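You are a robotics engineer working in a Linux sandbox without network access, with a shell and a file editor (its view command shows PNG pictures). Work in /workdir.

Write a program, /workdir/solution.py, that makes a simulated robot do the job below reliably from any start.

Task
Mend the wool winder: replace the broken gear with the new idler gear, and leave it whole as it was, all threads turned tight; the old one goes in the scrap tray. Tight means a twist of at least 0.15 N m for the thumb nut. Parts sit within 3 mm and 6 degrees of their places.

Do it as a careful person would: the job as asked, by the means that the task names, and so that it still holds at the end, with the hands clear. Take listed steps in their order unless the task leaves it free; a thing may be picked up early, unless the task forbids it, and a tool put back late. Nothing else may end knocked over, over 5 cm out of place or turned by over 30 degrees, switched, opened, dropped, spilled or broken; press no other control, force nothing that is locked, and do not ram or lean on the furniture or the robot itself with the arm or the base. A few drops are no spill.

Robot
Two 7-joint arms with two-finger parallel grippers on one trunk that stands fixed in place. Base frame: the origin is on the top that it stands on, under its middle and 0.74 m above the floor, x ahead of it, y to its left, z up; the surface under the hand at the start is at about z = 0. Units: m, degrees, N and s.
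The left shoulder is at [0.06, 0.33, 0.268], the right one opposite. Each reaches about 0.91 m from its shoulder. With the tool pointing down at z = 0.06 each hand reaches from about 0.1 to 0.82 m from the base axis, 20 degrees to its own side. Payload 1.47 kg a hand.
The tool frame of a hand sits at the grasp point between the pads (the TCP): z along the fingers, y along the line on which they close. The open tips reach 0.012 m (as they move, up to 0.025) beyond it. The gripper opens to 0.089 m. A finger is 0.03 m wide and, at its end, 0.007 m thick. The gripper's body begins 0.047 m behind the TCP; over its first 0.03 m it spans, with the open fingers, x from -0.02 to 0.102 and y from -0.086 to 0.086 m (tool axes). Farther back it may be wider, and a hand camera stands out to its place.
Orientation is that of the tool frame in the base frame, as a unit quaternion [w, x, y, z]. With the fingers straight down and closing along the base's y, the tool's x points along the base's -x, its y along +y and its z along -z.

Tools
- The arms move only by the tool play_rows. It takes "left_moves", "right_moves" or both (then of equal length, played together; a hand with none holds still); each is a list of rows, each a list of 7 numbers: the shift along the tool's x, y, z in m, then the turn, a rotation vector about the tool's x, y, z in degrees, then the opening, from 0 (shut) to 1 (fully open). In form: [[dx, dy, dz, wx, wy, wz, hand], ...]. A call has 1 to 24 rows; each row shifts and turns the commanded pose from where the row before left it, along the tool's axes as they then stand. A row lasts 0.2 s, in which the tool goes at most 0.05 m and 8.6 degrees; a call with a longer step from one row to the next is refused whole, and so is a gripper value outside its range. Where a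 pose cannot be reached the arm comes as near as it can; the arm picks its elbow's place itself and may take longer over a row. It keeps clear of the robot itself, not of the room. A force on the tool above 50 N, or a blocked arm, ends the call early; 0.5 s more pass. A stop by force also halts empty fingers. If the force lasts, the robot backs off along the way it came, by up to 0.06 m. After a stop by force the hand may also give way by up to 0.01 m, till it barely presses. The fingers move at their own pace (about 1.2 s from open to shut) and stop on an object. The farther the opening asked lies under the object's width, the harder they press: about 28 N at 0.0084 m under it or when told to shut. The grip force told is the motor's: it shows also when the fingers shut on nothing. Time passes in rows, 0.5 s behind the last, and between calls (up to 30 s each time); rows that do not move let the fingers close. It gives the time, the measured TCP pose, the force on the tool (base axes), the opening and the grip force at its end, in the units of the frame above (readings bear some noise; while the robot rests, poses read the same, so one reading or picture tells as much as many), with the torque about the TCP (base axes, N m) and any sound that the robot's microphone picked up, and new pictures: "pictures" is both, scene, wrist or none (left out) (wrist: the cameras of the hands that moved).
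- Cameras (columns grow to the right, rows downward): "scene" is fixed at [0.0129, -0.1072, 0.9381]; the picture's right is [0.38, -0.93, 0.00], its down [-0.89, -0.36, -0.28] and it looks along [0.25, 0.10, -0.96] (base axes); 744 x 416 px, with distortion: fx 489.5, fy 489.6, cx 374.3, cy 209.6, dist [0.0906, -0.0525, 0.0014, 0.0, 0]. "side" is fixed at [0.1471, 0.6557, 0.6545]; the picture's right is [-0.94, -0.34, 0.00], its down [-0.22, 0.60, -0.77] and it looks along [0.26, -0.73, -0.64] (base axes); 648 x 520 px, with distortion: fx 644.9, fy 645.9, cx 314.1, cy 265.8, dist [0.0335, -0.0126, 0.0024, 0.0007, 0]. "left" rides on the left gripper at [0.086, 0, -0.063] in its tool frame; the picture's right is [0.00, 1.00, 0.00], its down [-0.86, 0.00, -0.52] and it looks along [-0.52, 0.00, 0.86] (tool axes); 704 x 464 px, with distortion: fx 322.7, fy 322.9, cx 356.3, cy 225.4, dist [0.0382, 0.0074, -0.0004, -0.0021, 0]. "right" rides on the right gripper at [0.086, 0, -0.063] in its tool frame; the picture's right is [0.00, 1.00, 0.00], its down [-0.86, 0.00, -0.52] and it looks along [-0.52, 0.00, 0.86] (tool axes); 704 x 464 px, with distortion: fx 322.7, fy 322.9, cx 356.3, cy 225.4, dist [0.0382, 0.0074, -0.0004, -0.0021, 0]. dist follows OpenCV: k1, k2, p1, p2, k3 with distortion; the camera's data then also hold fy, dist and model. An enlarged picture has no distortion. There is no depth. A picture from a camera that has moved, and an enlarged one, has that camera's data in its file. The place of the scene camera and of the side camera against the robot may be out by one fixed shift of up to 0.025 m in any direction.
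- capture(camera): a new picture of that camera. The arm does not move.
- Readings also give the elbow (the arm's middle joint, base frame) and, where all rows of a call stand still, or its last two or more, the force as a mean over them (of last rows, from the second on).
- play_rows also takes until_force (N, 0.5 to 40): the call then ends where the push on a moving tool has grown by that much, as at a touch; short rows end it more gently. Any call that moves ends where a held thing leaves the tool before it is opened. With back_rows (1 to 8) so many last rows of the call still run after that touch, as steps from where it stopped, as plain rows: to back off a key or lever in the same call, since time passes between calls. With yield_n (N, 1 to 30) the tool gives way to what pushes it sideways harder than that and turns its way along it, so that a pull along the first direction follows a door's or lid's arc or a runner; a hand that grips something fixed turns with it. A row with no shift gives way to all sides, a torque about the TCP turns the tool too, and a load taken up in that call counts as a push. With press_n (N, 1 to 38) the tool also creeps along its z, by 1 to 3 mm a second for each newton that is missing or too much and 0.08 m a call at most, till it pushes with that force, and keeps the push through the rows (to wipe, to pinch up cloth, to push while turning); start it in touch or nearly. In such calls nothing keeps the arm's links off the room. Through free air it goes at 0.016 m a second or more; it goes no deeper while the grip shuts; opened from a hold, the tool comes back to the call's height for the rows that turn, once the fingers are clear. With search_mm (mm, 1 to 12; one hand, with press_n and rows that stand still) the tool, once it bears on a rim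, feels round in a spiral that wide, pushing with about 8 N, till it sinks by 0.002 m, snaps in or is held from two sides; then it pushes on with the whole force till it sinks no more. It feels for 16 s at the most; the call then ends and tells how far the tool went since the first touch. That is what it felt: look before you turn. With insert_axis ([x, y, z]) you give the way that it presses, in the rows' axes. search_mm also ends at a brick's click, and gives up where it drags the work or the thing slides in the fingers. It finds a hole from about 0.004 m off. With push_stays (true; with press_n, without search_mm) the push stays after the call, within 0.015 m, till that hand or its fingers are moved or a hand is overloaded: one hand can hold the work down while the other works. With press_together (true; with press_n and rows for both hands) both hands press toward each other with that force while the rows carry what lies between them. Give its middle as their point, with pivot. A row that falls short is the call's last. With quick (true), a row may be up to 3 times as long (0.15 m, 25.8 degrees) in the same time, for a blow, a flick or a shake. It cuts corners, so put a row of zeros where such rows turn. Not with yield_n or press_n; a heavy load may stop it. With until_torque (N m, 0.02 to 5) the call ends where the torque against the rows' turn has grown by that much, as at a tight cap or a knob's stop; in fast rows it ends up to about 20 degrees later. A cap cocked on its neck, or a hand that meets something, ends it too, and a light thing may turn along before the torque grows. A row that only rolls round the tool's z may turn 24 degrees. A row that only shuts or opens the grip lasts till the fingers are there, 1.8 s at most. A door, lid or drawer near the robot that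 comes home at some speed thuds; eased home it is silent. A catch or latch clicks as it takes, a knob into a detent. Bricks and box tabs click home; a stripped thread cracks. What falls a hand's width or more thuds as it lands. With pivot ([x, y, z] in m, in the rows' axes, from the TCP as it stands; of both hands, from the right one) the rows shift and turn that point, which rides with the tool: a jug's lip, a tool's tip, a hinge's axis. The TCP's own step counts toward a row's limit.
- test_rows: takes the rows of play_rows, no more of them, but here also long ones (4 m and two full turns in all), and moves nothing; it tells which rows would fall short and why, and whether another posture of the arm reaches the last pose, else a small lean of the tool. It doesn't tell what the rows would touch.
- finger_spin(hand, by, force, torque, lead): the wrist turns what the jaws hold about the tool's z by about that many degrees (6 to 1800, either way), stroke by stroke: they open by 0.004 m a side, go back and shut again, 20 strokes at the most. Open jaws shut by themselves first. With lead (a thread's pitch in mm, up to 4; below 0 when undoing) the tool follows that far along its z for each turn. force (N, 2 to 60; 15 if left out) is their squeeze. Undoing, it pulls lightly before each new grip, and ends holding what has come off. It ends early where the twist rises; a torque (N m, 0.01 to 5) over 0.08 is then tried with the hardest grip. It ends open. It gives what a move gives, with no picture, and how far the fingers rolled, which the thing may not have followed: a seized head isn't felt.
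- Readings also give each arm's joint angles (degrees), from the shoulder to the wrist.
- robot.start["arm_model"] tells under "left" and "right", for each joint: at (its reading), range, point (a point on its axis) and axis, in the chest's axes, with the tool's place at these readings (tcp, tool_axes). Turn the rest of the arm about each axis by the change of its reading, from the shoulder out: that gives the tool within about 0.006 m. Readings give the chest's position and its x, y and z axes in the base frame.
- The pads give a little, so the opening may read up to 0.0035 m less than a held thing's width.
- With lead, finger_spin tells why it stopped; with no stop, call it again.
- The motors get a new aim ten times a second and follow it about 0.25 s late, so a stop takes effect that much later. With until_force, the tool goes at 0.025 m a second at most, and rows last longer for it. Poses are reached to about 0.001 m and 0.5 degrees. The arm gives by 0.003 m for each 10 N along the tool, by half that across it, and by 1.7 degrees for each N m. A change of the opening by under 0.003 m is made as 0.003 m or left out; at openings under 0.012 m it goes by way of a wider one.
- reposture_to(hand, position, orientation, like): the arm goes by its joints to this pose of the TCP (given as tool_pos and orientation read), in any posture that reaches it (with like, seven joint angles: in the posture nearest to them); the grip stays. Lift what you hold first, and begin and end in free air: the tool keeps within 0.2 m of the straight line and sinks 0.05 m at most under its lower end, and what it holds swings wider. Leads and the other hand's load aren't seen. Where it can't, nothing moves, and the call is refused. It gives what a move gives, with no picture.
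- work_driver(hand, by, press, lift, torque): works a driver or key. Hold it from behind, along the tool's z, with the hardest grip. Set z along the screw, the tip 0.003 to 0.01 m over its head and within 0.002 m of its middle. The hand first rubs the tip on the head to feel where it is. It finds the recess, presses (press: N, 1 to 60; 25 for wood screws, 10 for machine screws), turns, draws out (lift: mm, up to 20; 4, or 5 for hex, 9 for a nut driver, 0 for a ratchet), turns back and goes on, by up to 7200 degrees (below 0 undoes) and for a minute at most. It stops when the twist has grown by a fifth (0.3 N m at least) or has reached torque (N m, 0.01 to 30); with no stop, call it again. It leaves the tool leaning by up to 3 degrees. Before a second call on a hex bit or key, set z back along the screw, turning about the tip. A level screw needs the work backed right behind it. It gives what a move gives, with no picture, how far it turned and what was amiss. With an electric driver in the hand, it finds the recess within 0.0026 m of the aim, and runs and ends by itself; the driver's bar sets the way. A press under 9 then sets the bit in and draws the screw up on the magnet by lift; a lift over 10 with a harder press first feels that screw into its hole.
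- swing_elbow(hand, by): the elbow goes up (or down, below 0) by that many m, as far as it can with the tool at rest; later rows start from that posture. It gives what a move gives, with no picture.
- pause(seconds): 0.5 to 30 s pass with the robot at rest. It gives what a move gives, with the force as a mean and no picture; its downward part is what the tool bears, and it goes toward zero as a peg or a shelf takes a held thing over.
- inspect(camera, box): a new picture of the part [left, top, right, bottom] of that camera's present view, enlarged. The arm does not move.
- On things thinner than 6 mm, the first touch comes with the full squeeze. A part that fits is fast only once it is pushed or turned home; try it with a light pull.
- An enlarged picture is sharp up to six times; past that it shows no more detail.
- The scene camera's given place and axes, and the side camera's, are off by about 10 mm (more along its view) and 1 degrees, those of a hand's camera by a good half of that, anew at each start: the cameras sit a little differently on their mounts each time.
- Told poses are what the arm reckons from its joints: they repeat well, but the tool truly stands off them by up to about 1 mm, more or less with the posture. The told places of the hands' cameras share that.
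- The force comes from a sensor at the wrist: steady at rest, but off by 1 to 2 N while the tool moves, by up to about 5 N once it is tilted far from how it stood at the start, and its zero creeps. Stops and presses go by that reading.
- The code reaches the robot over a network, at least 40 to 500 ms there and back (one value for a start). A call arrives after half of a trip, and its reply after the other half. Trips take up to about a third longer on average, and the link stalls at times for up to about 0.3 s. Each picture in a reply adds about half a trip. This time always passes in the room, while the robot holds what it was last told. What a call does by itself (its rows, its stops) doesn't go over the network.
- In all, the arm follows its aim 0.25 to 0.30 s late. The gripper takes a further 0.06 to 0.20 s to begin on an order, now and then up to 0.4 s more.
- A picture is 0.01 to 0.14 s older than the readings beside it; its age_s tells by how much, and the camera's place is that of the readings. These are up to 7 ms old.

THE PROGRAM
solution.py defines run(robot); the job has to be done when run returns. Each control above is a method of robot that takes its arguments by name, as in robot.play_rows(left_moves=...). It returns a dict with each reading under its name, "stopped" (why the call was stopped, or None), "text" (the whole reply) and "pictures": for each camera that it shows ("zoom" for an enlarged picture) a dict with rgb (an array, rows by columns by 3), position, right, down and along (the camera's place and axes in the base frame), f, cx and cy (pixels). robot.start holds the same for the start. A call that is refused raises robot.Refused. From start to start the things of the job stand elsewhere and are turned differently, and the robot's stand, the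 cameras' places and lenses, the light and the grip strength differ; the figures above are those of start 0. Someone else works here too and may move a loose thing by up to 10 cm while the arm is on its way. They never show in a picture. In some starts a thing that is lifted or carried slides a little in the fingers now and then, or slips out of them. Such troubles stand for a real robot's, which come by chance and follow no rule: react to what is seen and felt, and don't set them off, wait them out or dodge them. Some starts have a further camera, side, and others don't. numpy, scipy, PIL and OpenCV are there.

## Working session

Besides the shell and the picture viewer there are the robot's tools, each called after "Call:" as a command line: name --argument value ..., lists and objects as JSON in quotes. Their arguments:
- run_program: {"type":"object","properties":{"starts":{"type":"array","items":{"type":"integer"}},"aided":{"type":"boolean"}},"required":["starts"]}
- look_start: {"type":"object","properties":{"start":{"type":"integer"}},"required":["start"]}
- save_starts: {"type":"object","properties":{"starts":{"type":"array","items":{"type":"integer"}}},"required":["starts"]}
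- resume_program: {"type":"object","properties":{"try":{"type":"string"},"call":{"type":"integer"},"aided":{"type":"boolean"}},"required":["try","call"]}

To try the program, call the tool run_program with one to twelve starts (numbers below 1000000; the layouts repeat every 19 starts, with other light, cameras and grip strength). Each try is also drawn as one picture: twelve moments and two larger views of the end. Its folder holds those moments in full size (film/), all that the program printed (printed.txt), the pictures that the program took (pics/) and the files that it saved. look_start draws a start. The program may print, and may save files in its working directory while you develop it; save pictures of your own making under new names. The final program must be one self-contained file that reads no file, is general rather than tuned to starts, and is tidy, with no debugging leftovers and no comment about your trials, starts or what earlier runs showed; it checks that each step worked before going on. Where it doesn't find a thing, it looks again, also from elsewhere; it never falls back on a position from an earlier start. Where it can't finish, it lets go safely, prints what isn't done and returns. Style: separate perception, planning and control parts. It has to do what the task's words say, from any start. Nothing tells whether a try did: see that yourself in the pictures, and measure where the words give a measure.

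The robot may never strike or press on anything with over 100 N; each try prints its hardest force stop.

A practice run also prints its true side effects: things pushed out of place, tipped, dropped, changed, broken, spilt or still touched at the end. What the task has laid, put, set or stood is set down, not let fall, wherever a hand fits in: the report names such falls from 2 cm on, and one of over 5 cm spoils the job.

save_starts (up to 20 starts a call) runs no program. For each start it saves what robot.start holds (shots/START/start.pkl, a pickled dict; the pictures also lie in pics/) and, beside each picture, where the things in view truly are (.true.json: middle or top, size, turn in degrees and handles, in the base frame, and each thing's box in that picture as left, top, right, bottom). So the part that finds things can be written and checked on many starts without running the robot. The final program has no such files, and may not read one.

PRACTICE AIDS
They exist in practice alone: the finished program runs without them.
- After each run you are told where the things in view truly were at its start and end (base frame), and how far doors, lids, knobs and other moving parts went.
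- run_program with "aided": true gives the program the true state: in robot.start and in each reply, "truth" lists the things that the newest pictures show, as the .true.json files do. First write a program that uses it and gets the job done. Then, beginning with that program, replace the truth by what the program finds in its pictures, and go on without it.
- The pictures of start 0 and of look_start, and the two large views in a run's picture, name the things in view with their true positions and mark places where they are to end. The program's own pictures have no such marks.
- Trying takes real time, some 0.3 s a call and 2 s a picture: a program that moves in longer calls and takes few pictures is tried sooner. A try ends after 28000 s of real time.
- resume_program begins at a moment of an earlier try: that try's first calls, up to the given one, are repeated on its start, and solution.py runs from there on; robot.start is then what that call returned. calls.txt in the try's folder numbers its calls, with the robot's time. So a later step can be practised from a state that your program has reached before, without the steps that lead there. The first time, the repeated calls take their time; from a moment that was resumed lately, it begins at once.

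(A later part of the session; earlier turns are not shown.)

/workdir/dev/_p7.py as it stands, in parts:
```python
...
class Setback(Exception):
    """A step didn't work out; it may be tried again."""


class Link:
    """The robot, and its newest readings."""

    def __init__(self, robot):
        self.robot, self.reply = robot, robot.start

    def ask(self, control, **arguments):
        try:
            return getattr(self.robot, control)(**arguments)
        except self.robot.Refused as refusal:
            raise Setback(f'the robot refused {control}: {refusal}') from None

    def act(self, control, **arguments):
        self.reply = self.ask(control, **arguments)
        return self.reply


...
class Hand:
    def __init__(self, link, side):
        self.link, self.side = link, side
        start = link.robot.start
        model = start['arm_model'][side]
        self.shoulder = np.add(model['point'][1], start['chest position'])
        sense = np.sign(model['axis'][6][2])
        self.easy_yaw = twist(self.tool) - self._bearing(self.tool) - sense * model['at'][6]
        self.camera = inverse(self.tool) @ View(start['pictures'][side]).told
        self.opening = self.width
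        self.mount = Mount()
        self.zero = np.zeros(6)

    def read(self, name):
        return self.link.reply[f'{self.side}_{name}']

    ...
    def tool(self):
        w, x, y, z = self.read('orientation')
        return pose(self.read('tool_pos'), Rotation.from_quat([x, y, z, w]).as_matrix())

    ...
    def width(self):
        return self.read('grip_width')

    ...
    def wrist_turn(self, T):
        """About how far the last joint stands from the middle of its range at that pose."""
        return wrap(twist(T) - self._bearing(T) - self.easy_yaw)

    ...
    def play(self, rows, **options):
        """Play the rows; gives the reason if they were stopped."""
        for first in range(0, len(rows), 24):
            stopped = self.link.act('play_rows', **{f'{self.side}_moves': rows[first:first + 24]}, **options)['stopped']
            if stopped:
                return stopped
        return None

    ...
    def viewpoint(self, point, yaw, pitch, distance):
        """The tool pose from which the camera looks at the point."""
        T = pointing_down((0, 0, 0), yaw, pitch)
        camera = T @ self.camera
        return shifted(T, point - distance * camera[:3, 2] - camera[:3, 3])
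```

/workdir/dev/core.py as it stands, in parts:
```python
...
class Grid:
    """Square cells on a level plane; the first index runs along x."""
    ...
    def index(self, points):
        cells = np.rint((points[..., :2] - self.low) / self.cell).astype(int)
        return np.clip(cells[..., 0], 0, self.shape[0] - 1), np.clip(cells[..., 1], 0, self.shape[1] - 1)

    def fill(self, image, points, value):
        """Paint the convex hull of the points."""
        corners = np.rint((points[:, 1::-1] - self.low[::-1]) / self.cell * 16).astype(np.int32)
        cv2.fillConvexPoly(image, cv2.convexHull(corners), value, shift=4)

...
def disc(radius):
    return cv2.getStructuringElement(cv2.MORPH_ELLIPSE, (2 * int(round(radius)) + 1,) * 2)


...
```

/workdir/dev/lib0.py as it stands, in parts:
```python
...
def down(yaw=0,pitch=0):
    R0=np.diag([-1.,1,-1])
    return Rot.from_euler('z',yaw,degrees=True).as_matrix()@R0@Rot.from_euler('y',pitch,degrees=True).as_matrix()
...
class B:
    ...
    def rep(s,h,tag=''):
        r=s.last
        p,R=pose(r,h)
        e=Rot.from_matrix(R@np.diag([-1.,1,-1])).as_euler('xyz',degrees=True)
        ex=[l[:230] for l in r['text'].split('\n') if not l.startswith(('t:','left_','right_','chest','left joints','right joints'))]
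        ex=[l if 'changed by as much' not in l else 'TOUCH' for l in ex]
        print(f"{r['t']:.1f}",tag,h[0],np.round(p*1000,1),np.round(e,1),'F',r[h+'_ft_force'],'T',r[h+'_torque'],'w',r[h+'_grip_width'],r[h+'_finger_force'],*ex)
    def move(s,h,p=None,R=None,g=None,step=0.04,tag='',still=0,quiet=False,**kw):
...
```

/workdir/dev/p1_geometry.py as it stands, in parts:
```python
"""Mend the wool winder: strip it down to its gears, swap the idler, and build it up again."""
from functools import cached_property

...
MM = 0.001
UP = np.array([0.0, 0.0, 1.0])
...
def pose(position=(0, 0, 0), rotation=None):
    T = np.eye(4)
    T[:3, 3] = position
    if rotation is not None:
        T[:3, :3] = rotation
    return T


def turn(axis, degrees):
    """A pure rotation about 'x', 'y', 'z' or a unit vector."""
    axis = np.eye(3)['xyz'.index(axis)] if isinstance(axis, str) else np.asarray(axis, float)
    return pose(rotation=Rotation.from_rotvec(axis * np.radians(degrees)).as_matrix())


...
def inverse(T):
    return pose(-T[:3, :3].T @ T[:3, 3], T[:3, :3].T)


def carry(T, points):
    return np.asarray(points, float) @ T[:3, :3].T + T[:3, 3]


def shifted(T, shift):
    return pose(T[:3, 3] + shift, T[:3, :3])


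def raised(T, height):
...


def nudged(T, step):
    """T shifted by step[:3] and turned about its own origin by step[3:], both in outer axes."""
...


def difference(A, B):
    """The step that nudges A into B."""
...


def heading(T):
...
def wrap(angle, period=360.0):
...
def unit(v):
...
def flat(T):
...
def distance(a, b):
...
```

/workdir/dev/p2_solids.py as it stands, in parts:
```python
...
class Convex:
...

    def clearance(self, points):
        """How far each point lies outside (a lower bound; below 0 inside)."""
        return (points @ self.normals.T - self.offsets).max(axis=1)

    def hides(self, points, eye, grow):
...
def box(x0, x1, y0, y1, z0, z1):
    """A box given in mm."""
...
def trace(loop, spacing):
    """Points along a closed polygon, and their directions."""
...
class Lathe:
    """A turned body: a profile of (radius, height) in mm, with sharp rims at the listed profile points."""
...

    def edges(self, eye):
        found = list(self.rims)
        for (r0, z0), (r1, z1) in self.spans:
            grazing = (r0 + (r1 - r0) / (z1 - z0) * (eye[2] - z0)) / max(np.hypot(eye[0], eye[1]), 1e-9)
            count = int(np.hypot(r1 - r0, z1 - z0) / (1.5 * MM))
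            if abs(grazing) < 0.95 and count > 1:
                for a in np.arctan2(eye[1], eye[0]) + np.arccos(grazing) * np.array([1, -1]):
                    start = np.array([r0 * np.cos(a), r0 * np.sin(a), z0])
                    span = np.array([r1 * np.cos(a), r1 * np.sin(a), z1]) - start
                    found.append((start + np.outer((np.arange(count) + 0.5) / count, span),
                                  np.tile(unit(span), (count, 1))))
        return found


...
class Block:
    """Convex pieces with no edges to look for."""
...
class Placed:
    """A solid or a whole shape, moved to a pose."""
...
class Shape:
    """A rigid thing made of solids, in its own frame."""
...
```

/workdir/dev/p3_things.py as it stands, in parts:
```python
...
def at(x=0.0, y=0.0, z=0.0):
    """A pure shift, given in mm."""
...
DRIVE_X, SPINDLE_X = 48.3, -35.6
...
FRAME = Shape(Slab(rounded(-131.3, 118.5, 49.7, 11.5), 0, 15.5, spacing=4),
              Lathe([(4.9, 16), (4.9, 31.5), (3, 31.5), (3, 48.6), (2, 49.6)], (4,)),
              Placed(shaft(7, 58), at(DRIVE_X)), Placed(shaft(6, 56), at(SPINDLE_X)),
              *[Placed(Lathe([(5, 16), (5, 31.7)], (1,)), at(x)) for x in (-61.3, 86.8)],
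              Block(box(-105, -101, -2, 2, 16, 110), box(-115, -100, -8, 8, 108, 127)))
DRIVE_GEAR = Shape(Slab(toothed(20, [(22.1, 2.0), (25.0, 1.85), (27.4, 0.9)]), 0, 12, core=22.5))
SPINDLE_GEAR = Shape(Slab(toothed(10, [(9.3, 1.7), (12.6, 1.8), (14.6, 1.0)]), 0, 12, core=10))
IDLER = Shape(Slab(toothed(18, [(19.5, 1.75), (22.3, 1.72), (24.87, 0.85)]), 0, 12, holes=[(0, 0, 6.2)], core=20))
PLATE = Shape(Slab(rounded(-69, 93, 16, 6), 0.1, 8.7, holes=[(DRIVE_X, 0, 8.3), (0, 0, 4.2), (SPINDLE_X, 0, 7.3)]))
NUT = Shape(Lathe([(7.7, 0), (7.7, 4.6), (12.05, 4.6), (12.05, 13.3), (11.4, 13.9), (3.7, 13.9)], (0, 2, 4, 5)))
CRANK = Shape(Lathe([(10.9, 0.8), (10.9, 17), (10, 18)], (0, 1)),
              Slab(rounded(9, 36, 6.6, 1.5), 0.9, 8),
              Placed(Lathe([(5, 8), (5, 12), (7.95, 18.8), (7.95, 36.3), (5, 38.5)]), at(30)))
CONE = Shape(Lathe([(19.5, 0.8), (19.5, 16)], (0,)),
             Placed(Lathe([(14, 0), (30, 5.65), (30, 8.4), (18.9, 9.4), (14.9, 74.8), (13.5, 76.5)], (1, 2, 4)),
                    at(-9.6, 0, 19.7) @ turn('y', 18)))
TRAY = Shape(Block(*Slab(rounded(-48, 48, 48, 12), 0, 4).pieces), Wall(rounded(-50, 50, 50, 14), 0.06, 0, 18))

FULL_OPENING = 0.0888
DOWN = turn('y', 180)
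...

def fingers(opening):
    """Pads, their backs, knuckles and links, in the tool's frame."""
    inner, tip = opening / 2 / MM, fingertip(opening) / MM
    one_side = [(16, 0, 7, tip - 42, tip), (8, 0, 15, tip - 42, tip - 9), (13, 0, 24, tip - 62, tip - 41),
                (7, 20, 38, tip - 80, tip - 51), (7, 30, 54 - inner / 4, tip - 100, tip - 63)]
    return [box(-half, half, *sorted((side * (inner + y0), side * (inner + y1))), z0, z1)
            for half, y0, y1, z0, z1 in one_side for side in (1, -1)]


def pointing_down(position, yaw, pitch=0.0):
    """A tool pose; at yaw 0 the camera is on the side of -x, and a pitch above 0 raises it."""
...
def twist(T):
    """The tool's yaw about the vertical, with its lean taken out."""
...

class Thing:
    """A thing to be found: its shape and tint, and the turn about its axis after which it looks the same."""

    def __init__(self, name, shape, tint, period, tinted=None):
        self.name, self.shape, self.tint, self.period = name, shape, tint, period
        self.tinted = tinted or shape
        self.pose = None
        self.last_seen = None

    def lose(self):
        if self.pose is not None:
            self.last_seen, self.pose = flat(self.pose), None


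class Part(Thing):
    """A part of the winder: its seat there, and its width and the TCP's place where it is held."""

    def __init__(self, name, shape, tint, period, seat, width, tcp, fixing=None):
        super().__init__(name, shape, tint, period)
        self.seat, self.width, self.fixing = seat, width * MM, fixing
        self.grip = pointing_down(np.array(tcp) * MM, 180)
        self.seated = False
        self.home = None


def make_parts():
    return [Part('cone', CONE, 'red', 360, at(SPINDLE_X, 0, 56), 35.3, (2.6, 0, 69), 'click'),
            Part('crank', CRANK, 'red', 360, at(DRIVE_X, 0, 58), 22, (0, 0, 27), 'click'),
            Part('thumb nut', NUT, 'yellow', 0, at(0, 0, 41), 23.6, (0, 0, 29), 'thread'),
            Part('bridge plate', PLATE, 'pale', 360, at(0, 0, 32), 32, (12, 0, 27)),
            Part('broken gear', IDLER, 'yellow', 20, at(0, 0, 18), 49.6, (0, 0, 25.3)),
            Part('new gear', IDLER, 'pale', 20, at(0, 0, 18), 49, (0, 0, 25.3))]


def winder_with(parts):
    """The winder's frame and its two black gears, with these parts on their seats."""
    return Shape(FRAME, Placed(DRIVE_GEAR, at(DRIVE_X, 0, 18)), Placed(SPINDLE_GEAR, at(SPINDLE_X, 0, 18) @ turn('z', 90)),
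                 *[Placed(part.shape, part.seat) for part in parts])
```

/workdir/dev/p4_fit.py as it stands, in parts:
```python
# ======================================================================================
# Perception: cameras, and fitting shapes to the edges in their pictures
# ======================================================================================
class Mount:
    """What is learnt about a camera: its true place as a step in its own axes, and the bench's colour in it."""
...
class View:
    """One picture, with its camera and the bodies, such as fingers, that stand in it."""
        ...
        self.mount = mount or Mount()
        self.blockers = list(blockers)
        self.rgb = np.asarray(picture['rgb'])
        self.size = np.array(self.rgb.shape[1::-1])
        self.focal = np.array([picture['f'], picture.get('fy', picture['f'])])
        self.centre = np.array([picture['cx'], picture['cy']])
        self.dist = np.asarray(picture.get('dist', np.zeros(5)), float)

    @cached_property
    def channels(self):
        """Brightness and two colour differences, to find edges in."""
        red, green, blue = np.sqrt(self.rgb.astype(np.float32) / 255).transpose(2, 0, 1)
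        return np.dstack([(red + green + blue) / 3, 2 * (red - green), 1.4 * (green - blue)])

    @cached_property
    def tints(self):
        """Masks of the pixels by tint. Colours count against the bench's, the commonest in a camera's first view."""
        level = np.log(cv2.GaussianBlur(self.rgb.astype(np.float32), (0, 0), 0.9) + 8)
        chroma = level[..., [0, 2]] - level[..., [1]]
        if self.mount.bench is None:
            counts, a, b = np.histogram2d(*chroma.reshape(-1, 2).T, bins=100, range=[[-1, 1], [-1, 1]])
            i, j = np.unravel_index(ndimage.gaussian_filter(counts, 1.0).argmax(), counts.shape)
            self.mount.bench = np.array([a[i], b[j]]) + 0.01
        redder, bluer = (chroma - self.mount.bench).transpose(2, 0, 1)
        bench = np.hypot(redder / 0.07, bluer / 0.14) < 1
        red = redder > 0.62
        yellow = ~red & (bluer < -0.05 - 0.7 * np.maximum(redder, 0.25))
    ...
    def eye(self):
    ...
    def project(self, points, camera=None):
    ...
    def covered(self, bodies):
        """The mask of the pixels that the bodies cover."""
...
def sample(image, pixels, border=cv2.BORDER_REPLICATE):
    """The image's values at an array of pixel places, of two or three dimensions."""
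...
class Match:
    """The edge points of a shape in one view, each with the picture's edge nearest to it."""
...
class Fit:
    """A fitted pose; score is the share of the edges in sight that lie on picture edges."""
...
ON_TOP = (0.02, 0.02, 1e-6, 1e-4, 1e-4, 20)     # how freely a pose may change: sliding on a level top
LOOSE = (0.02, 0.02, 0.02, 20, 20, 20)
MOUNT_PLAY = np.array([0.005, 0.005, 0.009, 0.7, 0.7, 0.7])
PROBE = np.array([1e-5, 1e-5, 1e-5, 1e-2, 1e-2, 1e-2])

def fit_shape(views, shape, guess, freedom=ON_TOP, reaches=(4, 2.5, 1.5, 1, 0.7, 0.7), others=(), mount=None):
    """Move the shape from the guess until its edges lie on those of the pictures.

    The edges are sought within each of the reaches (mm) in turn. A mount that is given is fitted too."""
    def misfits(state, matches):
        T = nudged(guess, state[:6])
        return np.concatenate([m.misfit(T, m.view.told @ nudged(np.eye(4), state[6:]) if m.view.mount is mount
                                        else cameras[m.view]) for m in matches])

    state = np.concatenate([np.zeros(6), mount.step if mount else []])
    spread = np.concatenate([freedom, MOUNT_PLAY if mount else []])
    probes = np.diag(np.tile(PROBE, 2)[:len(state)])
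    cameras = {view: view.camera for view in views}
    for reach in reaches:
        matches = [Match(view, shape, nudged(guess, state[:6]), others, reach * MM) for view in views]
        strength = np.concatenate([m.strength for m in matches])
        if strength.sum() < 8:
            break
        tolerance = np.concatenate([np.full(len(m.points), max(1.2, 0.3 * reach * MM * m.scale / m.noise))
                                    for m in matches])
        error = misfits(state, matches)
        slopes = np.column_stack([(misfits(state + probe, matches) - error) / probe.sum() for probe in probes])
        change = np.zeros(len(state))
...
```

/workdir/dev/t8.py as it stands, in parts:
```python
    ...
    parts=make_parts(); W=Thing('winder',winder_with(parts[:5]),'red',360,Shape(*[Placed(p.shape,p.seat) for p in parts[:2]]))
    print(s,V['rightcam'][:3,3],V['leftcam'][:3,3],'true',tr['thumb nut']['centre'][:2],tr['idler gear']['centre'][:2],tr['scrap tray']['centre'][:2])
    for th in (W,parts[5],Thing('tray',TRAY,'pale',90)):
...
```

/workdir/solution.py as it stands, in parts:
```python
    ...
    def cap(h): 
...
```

View /workdir/dev/m.png

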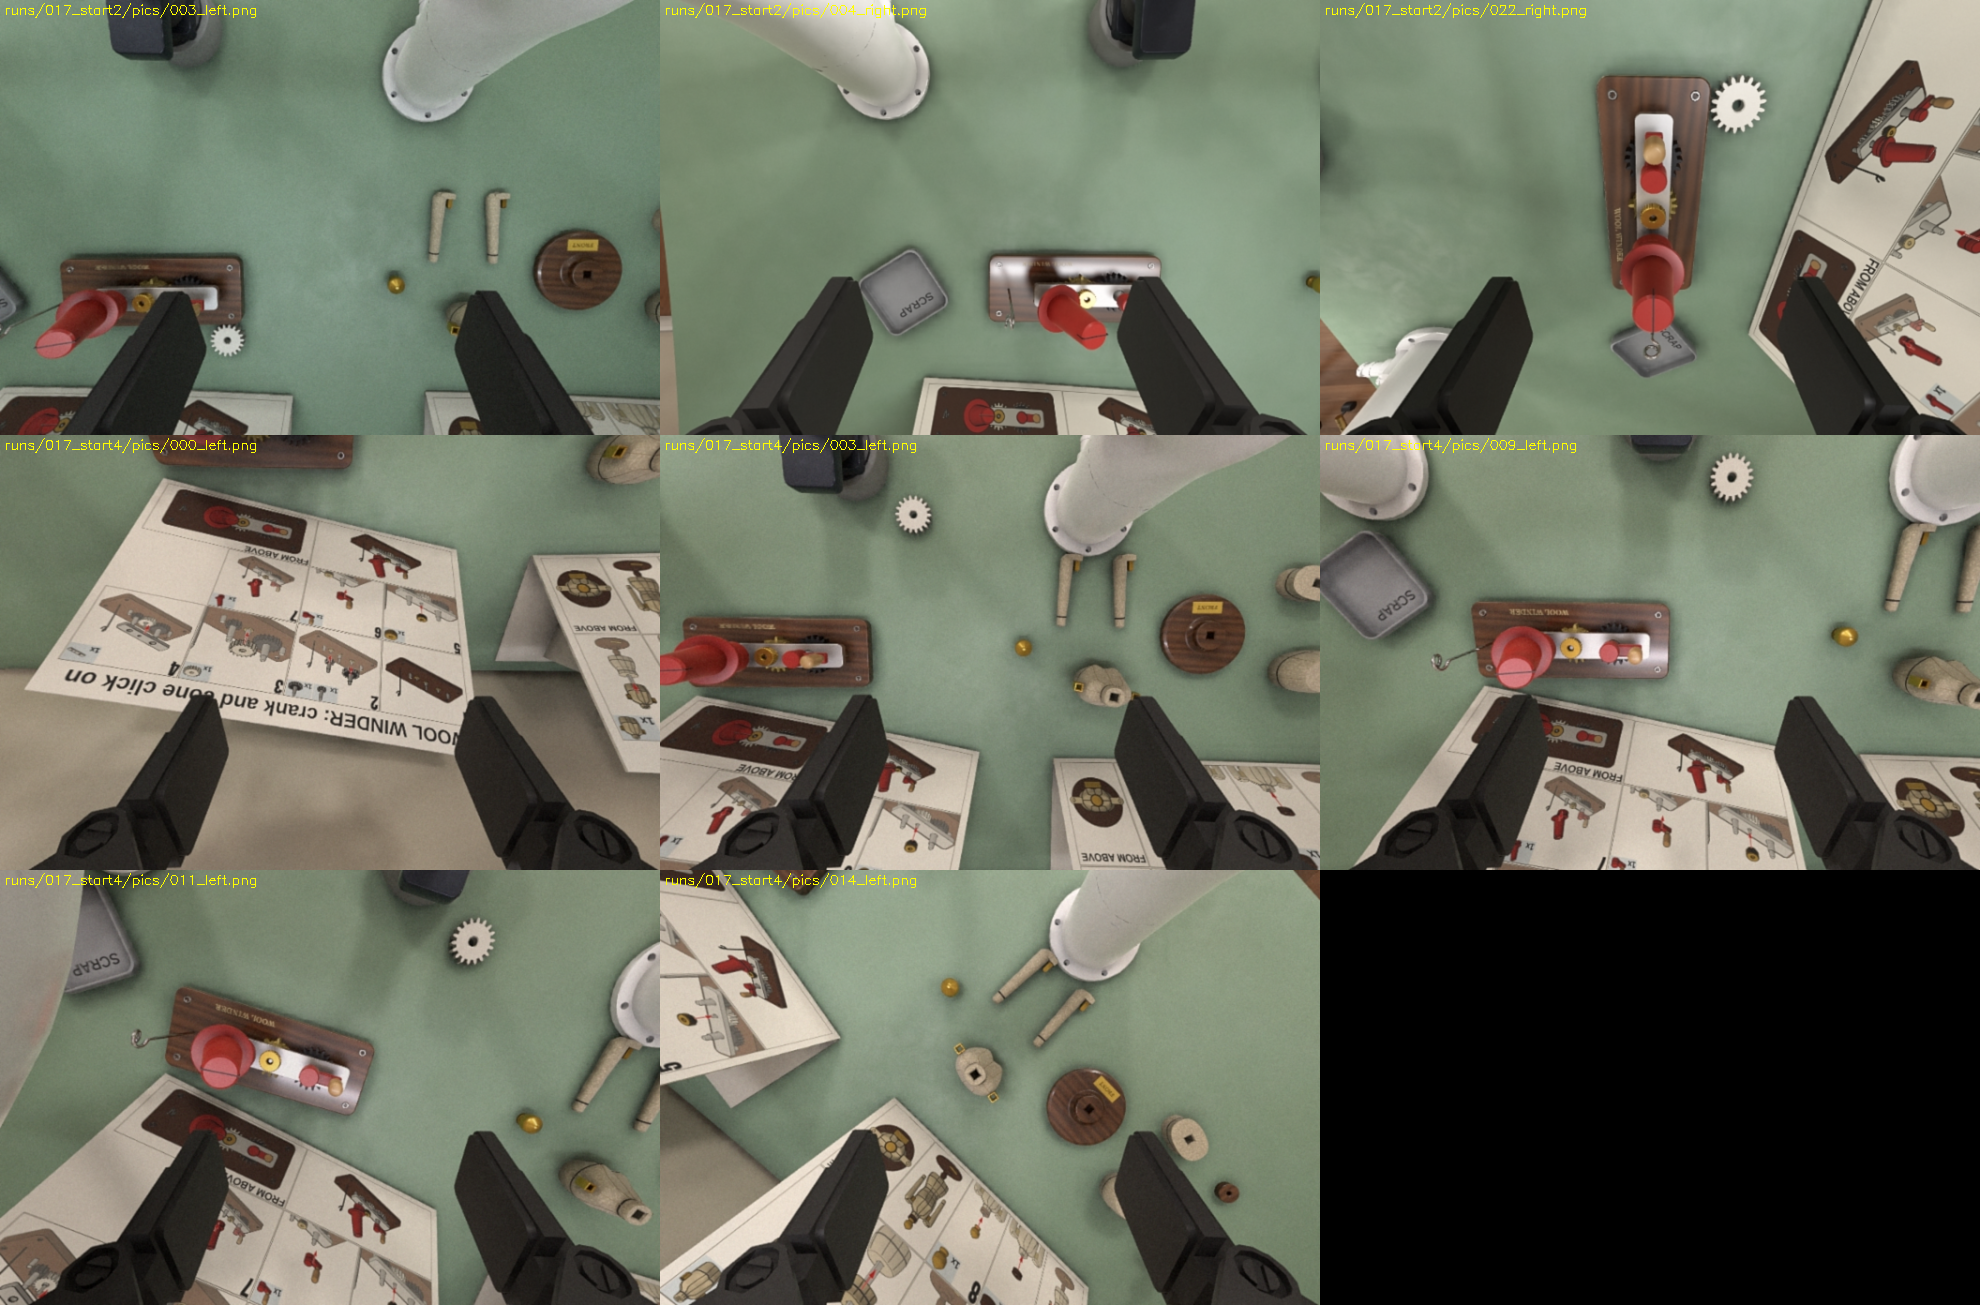

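```bash
cd /workdir/dev; rm _p7.py
python3 - <<'E'
import re
s=open('p2_solids.py').read()
s=s.replace('''    def clearance(self, points):
        """How far each point lies outside (a lower bound; below 0 inside)."""
        return (points @ self.normals.T - self.offsets).max(axis=1)
''','''    @cached_property
    def skin(self):
        """Points spread over its surface."""
        spacing = np.clip(self.radius / 7, 3 * MM, 10 * MM)
        lower, upper = np.split(self.corners, 2)
        tips = [np.broadcast_to(cap.mean(axis=0), cap.shape) for cap in (lower, upper)]
        loops = [a + (b - a) * share for a, b in ((tips[0], lower), (lower, upper), (upper, tips[1]))
                 for share in np.linspace(0, 1, 2 + int(np.linalg.norm(b - a, axis=1).max() / spacing))]
        points = np.vstack([self.corners] + [trace(loop, spacing)[0] for loop in loops])
        return points[np.unique(np.rint(points / (0.7 * spacing)), axis=0, return_index=True)[1]]
''')
s=s.replace('''    def edges(self, eye):
        """Its rims and outlines''','''    @cached_property
    def skin(self):
        return np.vstack([piece.skin for piece in self.pieces])

    def edges(self, eye):
        """Its rims and outlines''')
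open('p2_solids.py','w').write(s)

s=open('p3_things.py').read()
a=s.index('FULL_OPENING = ')
s=s[:a]+'''TRUNK = Shape(Lathe([(52, 0), (52, 45)]), Block(box(-120, 78, -34, 34, 0, 120), box(-25, 25, -25, 25, 0, 900)),
              *[Placed(Lathe([(66, 0), (66, 15), (55, 15), (55, 360)]), at(60, y)) for y in (-330, 330)])
HOUSING = Shape(Block(box(-22, 22, -53, 53, -80, -47), box(-52, 38, -55, 55, -200, -80), box(38, 110, -16, 16, -110, -58)))

'''+s[a:]
s=s.replace('''    return [box(-half, half, *sorted((side * (inner + y0), side * (inner + y1))), z0, z1)
            for half, y0, y1, z0, z1 in one_side for side in (1, -1)]
''','''    return Shape(Block(*[box(-half, half, *sorted((side * (inner + y0), side * (inner + y1))), z0, z1)
                         for half, y0, y1, z0, z1 in one_side for side in (1, -1)]))
''').replace('def fingers(opening):','@cache\ndef fingers(opening):')
a=s.index('class Thing:')
s=s[:a]+'''class Thing:
    """A thing to be found: its shape and tint, and the turn about its axis after which it looks the same."""

    def __init__(self, name, shape, tint, period, tinted=None):
        self.name, self.shape, self.tint, self.period = name, shape, tint, period
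        self.tinted = tinted or shape
        self.pose = None
        self.last_seen = None

    def lose(self):
        if self.pose is not None:
            self.last_seen, self.pose = flat(self.pose), None

    def twins(self, T):
        """The poses in which it looks just as it does in that one."""
        return [T @ turn('z', yaw) for yaw in np.arange(0, 360, self.period or 15)]


class Part(Thing):
    """A part of the winder: its seat there, and its width and the tool's pose where it is held."""

    def __init__(self, name, shape, tint, period, seat, width, tcp, yaw=180, fixing=None):
        super().__init__(name, shape, tint, period)
        self.seat, self.width, self.fixing = seat, width * MM, fixing
        self.grip = pointing_down(np.array(tcp) * MM, yaw)
        self.seated = False


def make_parts():
    return [Part('cone', CONE, 'red', 360, at(SPINDLE_X, 0, 56), 35.3, (2.6, 0, 69), fixing='click'),
            Part('crank', CRANK, 'red', 360, at(DRIVE_X, 0, 58), 22, (0, 0, 27), fixing='click'),
            Part('thumb nut', NUT, 'yellow', 0, at(0, 0, 41), 23.6, (0, 0, 29), fixing='thread'),
            Part('bridge plate', PLATE, 'pale', 360, at(0, 0, 32), 32, (12, 0, 27)),
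            Part('broken gear', IDLER, 'yellow', 20, at(0, 0, 18), 49.6, (0, 0, 25.3)),
            Part('new gear', IDLER, 'pale', 20, at(0, 0, 18), 49, (0, 0, 25.3), yaw=170)]


NEIGHBOURS = [(DRIVE_GEAR, at(DRIVE_X, 0, 18), 20), (SPINDLE_GEAR, at(SPINDLE_X, 0, 18) @ turn('z', 90), 10)]


def winder_with(parts):
    """The winder's frame and its two black gears, with these parts on their seats."""
    return Shape(FRAME, *[Placed(gear, seat) for gear, seat, _ in NEIGHBOURS],
                 *[Placed(part.shape, part.seat) for part in parts])
'''
open('p3_things.py','w').write(s)

s=open('p1_geometry.py').read()
s=s.replace('from functools import cached_property','from functools import cache, cached_property')
open('p1_geometry.py','w').write(s)

s=open('p4_fit.py').read()
s=s.replace('''def fit_shape(views, shape, guess, freedom=ON_TOP, reaches=(4, 2.5, 1.5, 1, 0.7, 0.7), others=(), mount=None):
    """Move the shape from the guess until its edges lie on those of the pictures.

    The edges are sought within each of the reaches (mm) in turn. A mount that is given is fitted too."""
    def misfits(state, matches):
        T = nudged(guess, state[:6])
''','''def fit_shape(views, shape, guess, freedom=ON_TOP, reaches=NEAR, others=(), mount=None, axes=np.eye(3)):
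    """Move the shape from the guess, as freely along the axes as told, until its edges lie on those of the pictures.

    The edges are sought within each of the reaches (mm) in turn. A mount that is given is fitted too."""
    def moved(state):
        return nudged(guess, (state[:6].reshape(2, 3) @ axes.T).ravel())

    def misfits(state, matches):
        T = moved(state)
''').replace("Match(view, shape, nudged(guess, state[:6]), others","Match(view, shape, moved(state), others").replace('''    T = nudged(guess, state[:6])
    return Fit(T, [Match(view, shape, T, others, 0.7 * MM) for view in views])''','''    return Fit(moved(state), [Match(view, shape, moved(state), others, 0.7 * MM) for view in views])''')
s=s.replace("MOUNT_PLAY =","""IN_FINGERS = (0.004, 0.0003, 0.004, 0.4, 8, 1.5)
NEAR = (4, 2.5, 1.5, 1, 0.7, 0.7)
FAR = (12, 8, 6, 4, 2.5, 1.5, 1)
MOUNT_PLAY =""")
open('p4_fit.py','w').write(s)
E
cat > p6_plan.py <<'E'


# ======================================================================================
# Perception: what stands where on the bench
# ======================================================================================

CHART = Grid((-0.15, -0.75), (0.85, 0.75), 0.003)
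TALL = 0.28


def paint(heights, bodies):
    """Raise the chart's heights to the tops of the bodies, each a shape and its pose."""
    layer = np.zeros_like(heights)
    corners = [carry(T, piece.corners) for shape, T in bodies for piece in shape.pieces]
    for points in sorted(corners, key=lambda points: points[:, 2].max()):
        CHART.fill(layer, points, float(points[:, 2].max()))
    return np.maximum(heights, layer)


def chart_clutter(views, bodies):
    """How high things other than the bodies may stand: up to where some view sees bare bench past the spot."""
    heights = np.full(CHART.shape, TALL, np.float32)
    masks = [(view.tints['bench'] & ~view.covered(view.blockers)).astype(np.uint8) for view in views]
    masks = [cv2.erode(cv2.medianBlur(mask, 3), disc(1)).astype(np.float32) for mask in masks]
    for z in np.arange(0, TALL, 0.02):
        plan = CHART.points(z)
        for view, mask in zip(views, masks):
            rays = plan - view.eye
            cells = (heights > z) & (np.hypot(rays[..., 0], rays[..., 1]) < -rays[..., 2] * 0.85)
            pixels = np.full(CHART.shape + (2,), -9.0)
            pixels[cells] = view.project(plan[cells])
            heights[sample(mask, pixels, cv2.BORDER_CONSTANT) > 0.5] = z
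    known = cv2.dilate(paint(np.zeros_like(heights), bodies), disc(4)) > 0
    clutter = cv2.morphologyEx(((heights > 0) & ~known).astype(np.uint8), cv2.MORPH_OPEN, disc(1))
    return heights * clutter


class Bench:
    """What is known of the winder, its parts, the tray and the clutter around them."""

    def __init__(self):
        self.parts = make_parts()
        for part in self.parts[:-1]:
            part.seated = True
        red = Shape(*[Placed(part.shape, part.seat) for part in self.parts if part.tint == 'red'])
        self.winder = Thing('winder', winder_with(self.parts[:-1]), 'red', 360, red)
        self.tray = Thing('scrap tray', TRAY, 'pale', 90)
        self.clutter = np.full(CHART.shape, TALL, np.float32)

    def note(self, part, seated, T=None):
        """Record that the part is on its seat, or else lies at T; T is None for one in a hand."""
        part.seated, part.pose = seated, T
        self.winder.shape = winder_with([part for part in self.parts if part.seated])

    def things(self, but=None):
        return [thing for thing in [self.winder, self.tray] + self.parts if thing.pose is not None and thing is not but]

    def bodies(self, but=None):
        return [(TRUNK, np.eye(4))] + [(thing.shape, thing.pose) for thing in self.things(but)]

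    def heights(self, margin=0.0, but=None):
        """The height of what stands within the margin of each cell."""
        return cv2.dilate(paint(self.clutter, self.bodies(but)), disc(margin / CHART.cell))


# ======================================================================================
# Planning: routes, grasps and places to set things down
# ======================================================================================

WRIST_RANGE = 160
HOVER = 0.06


def headroom(heights, points):
    """How far the points could sink before one meets something that stands on the bench."""
    under = heights[CHART.index(points)]
    return float(np.min(points[:, 2] - under, where=under > 0, initial=1.0))


def gripper_skin(opening):
    return np.vstack([fingers(round(opening, 3)).skin, HOUSING.skin])


def plan_route(bench, hand, goal):
    """Corners of the lowest way to the goal: straight up, across on the level, straight down."""
    start = hand.tool
    skin = gripper_skin(max(hand.width, hand.opening))
    if hand.load:
        skin = np.vstack([skin, carry(hand.hold, hand.load.shape.skin)])
    heights = bench.heights(margin=0.009)
    level = max(start[2, 3], goal[2, 3])
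    first, last = (raised(T, level - T[2, 3]) for T in (start, goal))
    across = np.cross(UP, unit(last[:3, 3] - first[:3, 3]))
    halfway = hand.trail(first, last, count=2)[0]
    detours = [[], [pose(first[:3, 3], last[:3, :3])], [pose(last[:3, 3], first[:3, :3])]]
    detours += [[shifted(halfway, across * side)] for side in (0.08, -0.08, 0.16, -0.16)]
    best_cost, best = np.inf, None
    for detour in detours:
        corners = [first] + detour + [last]
        poses = [T for a, b in zip(corners, corners[1:]) for T in hand.trail(a, b, step=0.01, swing=5)]
        rise = max(0.0, 0.008 - min(headroom(heights, carry(T, skin)) for T in poses))
        length = sum(distance(flat(a), flat(b)) for a, b in zip(corners, corners[1:]))
        cost = rise + 0.2 * length + 0.005 * len(detour)
        if cost < best_cost and level + rise < 0.5 and all(abs(hand.wrist_turn(T)) < 172 for T in detour):
            best_cost, best = cost, [raised(T, rise) for T in corners] + [goal]
        if rise == 0:
            break
    if best is None:
        raise Setback(f'the {hand.side} hand has no free way')
    return best


def rank_poses(bench, options, opening, but=None):
    """Of the options, each (hand, tool pose, penalty), those that leave the gripper room, the best first."""
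    skin = gripper_skin(opening)
    charts = [(margin, bench.heights(margin, but)) for margin in (0.018, 0.012, 0.006, 0.003)]
    ranked = []
    for hand, T, penalty in options:
        points = carry(T, skin)
        room = next((margin for margin, heights in charts if headroom(heights, points) > 0.001), None)
        if room and hand.strain(T) < np.inf:
            ranked.append((hand.strain(T) + penalty - room / 0.006, hand, T))
    return [(hand, T) for _, hand, T in sorted(ranked, key=lambda option: option[0])]


def plan_spots(bench, hand, part):
    """Poses at which the held part could stand clear of everything and of the work to come, the best first."""
    room = ndimage.distance_transform_edt(bench.heights() == 0) * CHART.cell
    sites = [carry(bench.winder.pose, (x * MM, 0, 0))[:2] for x in (SPINDLE_X, 0, DRIVE_X, 100)]
    sites += [flat(thing.pose) for thing in (bench.tray, bench.parts[-1]) if thing.pose is not None]
    plan = CHART.points(0.0)
    from_work = np.min([np.linalg.norm(plan[..., :2] - site, axis=2) for site in sites], axis=0)
    room = np.minimum(room, from_work - (0.11 if part.shape.corners[:, 2].max() > 0.05 else 0.05))
    places = plan[::4, ::4][room[::4, ::4] > 0.015]
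    outline = part.shape.skin[::7]
    seat = bench.winder.pose @ part.seat
    spots = []
    for swing in (0, 45, -45, 90, -90):
        stance = turn('z', heading(seat) + swing)
        spare = room[CHART.index(places[:, None] + carry(stance, outline))].min(axis=1)
        cost = (np.linalg.norm(places[:, :2] - flat(seat), axis=1) / 0.1 + abs(swing) / 180
                - np.minimum(spare, 0.045) / 0.012)
        spots += [(cost[i], shifted(stance, places[i])) for i in np.argsort(cost)[:400] if spare[i] > 0.008]
    spots.sort(key=lambda spot: spot[0] + hand.strain(spot[1] @ part.grip))
    return [T for _, T in spots]
E
cat > p7_control.py <<'E'


# ======================================================================================
# Control: one hand's moves, its touch and its camera
# ======================================================================================

class Setback(Exception):
    """A step didn't work out; it may be tried again."""


class Link:
    """The robot, and its newest readings."""

    def __init__(self, robot):
        self.robot, self.reply = robot, robot.start

    def ask(self, control, **arguments):
        try:
            return getattr(self.robot, control)(**arguments)
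        except self.robot.Refused as refusal:
            raise Setback(f'the robot refused {control}: {refusal}') from None

    def act(self, control, **arguments):
        self.reply = self.ask(control, **arguments)
        return self.reply

    def heard(self, sound):
        return any('heard' in line and sound in line for line in self.reply['text'].splitlines())


CLEAR_HEIGHT = 0.40
SQUEEZE = 0.010                                        # how far under a thing's width the fingers are told to go
STIFFNESS = np.array([6700.0, 6700.0, 3300.0])         # of the arm, in N/m


class Hand:
    def __init__(self, link, side):
        self.link, self.side = link, side
        self.outward = 1 if side == 'left' else -1
        start = link.robot.start
        self.shoulder = np.add(start['arm_model'][side]['point'][1], start['chest position'])
        self.mount = Mount()
        self.lens = View(start['pictures'][side], self.mount)
        self.camera = inverse(self.tool) @ self.lens.told
        self.calibrated = False
        self.opening = self.width
        self.zero = np.zeros(6)
        self.load = None                               # the part in the fingers,
        self.hold = None                               # its pose in the tool's frame
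        self.held_width = None

    # ---- readings

    def read(self, name):
        return self.link.reply[f'{self.side}_{name}']

    @property
    def tool(self):
        w, x, y, z = self.read('orientation')
        return pose(self.read('tool_pos'), Rotation.from_quat([x, y, z, w]).as_matrix())

    @property
    def width(self):
        return self.read('grip_width')

    @property
    def wrench(self):
        """Force and torque on the tool since it was last tared."""
        return np.concatenate([self.read('ft_force'), self.read('torque')]) - self.zero

    def tare(self):
        self.zero = self.zero + self.wrench

    # ---- reach

    def _wrist(self, T):
        return T[:3, 3] - 0.15 * T[:3, 2] - self.shoulder

    def _bearing(self, T):
        x, y, _ = self._wrist(T)
        return np.degrees(np.arctan2(y, x))

    def wrist_turn(self, T):
        """About how far the last joint stands from the middle of its range at that pose."""
        return wrap(twist(T) - self._bearing(T) - 180)

    def strain(self, T):
        """How awkward the pose is for the arm: 0 at ease, without end if out of the question."""
        span, wrist = np.linalg.norm(self._wrist(T)[:2]), abs(self.wrist_turn(T))
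        if wrist > WRIST_RANGE or not 0.17 < span < 0.68:
            return np.inf
        past_trunk = -self.outward * self._bearing(T) > 72 and self.outward * T[1, 3] < -0.02
        return (wrist / WRIST_RANGE) ** 4 + max(0, 0.27 - span, span - 0.55) / 0.04 + 5 * past_trunk

    def reaches(self, *goals):
        """Whether the arm can go through these poses."""
        poses = [self.tool]
        for goal in goals:
            poses += self.trail(poses[-1], goal, step=0.3, swing=45)
        rows = [self.row(difference(np.eye(4), inverse(a) @ b)) for a, b in zip(poses, poses[1:])]
        return 'every row is in reach' in self.link.ask('test_rows', **{f'{self.side}_moves': rows[:24]})['text']

    # ---- rows

    def trail(self, start, goal, step=0.04, swing=8.4, count=None):
        """Evenly spaced poses after start up to goal; the wrist turns the way that its range allows."""
        spin = self.wrist_turn(goal) - self.wrist_turn(start) + wrap(self._bearing(goal) - self._bearing(start))
        if abs(wrap(spin)) < 25:
            spin = wrap(spin)
        rest = difference(start, pose(goal[:3, 3], (turn('z', -spin) @ goal)[:3, :3]))
        count = count or int(np.ceil(max(np.linalg.norm(rest[:3]) / step,
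                                         (abs(spin) + np.linalg.norm(rest[3:])) / swing, 1)))
        return [nudged(nudged(start, rest * share), [0, 0, 0, 0, 0, spin * share])
                for share in np.arange(1, count + 1) / count]

    def row(self, step=(0,) * 6):
        return [float(v) for v in step] + [float(np.clip(self.opening / FULL_OPENING, 0, 1))]

    def still(self, count=2):
        return [self.row()] * count

    def rows_to(self, *goals, step=0.04):
        """Rows from the measured pose through the goals, with a halt at each."""
        rows, here = [], self.tool
        for goal in goals:
            change = difference(here, goal)
            if goal is goals[-1] or np.linalg.norm(change[:3]) > 0.002 or np.linalg.norm(change[3:]) > 1:
                poses = [here] + self.trail(here, goal, step)
                rows += [self.row(difference(np.eye(4), inverse(a) @ b)) for a, b in zip(poses, poses[1:])]
                rows += self.still(1)
                here = goal
        return rows

    def rows_by(self, shift, step=0.04):
        """Rows that shift the commanded pose, in base axes."""
        count = int(np.ceil(max(np.linalg.norm(shift) / step, 1)))
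        return [self.row([*(self.tool[:3, :3].T @ shift / count), 0, 0, 0])] * count

    def rows_rolling(self, degrees, step):
        count = int(np.ceil(abs(degrees) / step))
        return [self.row([0, 0, 0, 0, 0, degrees / count])] * count

    def rows_opening(self, opening):
        self.opening = min(opening, FULL_OPENING)
        return self.still(1)

    # ---- moves

    def play(self, rows, **options):
        """Play the rows, and tell whether something stopped them. A load that is gone is a setback."""
        for first in range(0, len(rows), 24):
            stopped = self.link.act('play_rows', **{f'{self.side}_moves': rows[first:first + 24]}, **options)['stopped']
            self._check_load()
            if stopped:
                return True
        return False

    def _check_load(self):
        if self.load and self.width < self.held_width - 0.005:
            part, self.load = self.load, None
            part.last_seen = flat(self.tool @ self.hold)
            raise Setback(f'the {part.name} slipped out of the fingers')

    def go(self, *goals, step=0.04, **options):
        """Move through free air to the last of the goals."""
        if self.play(self.rows_to(*goals, step=step), **options):
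            raise Setback(f'the {self.side} hand was stopped: {self.link.reply["stopped"]}')
        miss = difference(self.tool, goals[-1])
        if np.linalg.norm(miss[:3]) > 0.004 or np.linalg.norm(miss[3:]) > 2:
            raise Setback(f'the {self.side} hand fell short of its goal')

    def set_opening(self, opening):
        self.play(self.rows_opening(opening))

    def feel_down(self, depth, force=3.0, step=0.0012):
        """Sink by up to that depth, and tell whether the tool touched something."""
        return self.play(self.rows_by(-UP * depth, step), until_force=force)

    def relax(self):
        """Move until the tool bears next to no force."""
        for _ in range(4):
            give = self.wrench[:3] / STIFFNESS
            if np.linalg.norm(give) < 0.0008:
                break
            self.play(self.rows_by(give) + self.still())

    def reposture(self, goal):
        """Rise, and go to a high pose with the elbow up and the wrist unwound."""
        self.play(self.rows_by(UP * max(0.0, CLEAR_HEIGHT - self.tool[2, 3])))
        x, y, z, w = Rotation.from_matrix(goal[:3, :3]).as_quat()
        like = [-self.outward * self._bearing(goal), -25, 0, 115, 0, 95, self.outward * self.wrist_turn(goal)]
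        self.link.act('reposture_to', hand=self.side, position=goal[:3, 3].tolist(), orientation=[w, x, y, z], like=like)

    @property
    def rest(self):
        return pointing_down((0.27, 0.52 * self.outward, CLEAR_HEIGHT), -90 * self.outward + 180)

    # ---- the camera

    def viewpoint(self, point, yaw, pitch, distance):
        """The tool pose from which the camera looks at the point."""
        T = pointing_down((0, 0, 0), yaw, pitch)
        camera = T @ self.camera
        return shifted(T, point - distance * camera[:3, 2] - camera[:3, 3])

    def look(self, points=None):
        """A new view, enlarged to the points if any are given."""
        if points is None:
            picture = self.link.ask('capture', camera=self.side)['pictures'][self.side]
        else:
            self.lens.told = self.tool @ self.camera
            size = self.lens.size
            pixels = np.clip(self.lens.project(points), 0, size)
            half = size * np.clip((np.ptp(pixels, axis=0) / size).max() * 1.15, 1 / 6, 1) / 2
            middle = np.clip((pixels.min(axis=0) + pixels.max(axis=0)) / 2, half, size - half)
            corners = [int(round(v)) for v in (*(middle - half), *(middle + half))]
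            picture = self.link.ask('inspect', camera=self.side, box=corners)['pictures']['zoom']
        return View(picture, self.mount, [(fingers(round(self.width, 3)).pieces, self.tool, 0.002)])
E
python3 - <<'E'
import pickle
st=pickle.load(open('/workdir/shots/0/start.pkl','rb')); print(st['arm_model']['right']['point'], st['chest position'])
E
grep -h "heard" /workdir/runs/0*/printed.txt | sed 's/.*heard/heard/' | sort | uniq -c | head; cat /workdir/runs/007_start0/pics/*zoom*.json | head -c 900; head -c 1500 /workdir/runs/017_start2/calls.txt
```

```text
[[0.06, -0.33, 0.0], [0.06, -0.33, 0.0], [0.0045, -0.4435, 0.2644], [0.0427, -0.4141, 0.285], [0.3064, -0.1969, 0.3662], [0.3064, -0.1969, 0.3662], [0.3631, -0.1462, 0.2693]] [-0.0, -0.0001, 0.2681]
      2 heard: pop
      2 heard: snap
1 2.1 s play_rows
2 3.9 s play_rows
3 4.5 s capture
4 5.2 s capture
5 7.9 s play_rows
6 8.4 s capture
7 11.4 s play_rows
8 11.9 s capture
9 15.2 s play_rows
10 15.7 s capture
11 19.6 s play_rows
12 20.1 s capture
13 23.8 s play_rows
14 24.3 s capture
15 28.0 s play_rows
16 28.5 s capture
17 31.8 s play_rows
18 32.3 s capture
19 35.5 s play_rows
20 36.0 s capturecat: '/workdir/runs/007_start0/pics/*zoom*.json': No such file or directory
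```

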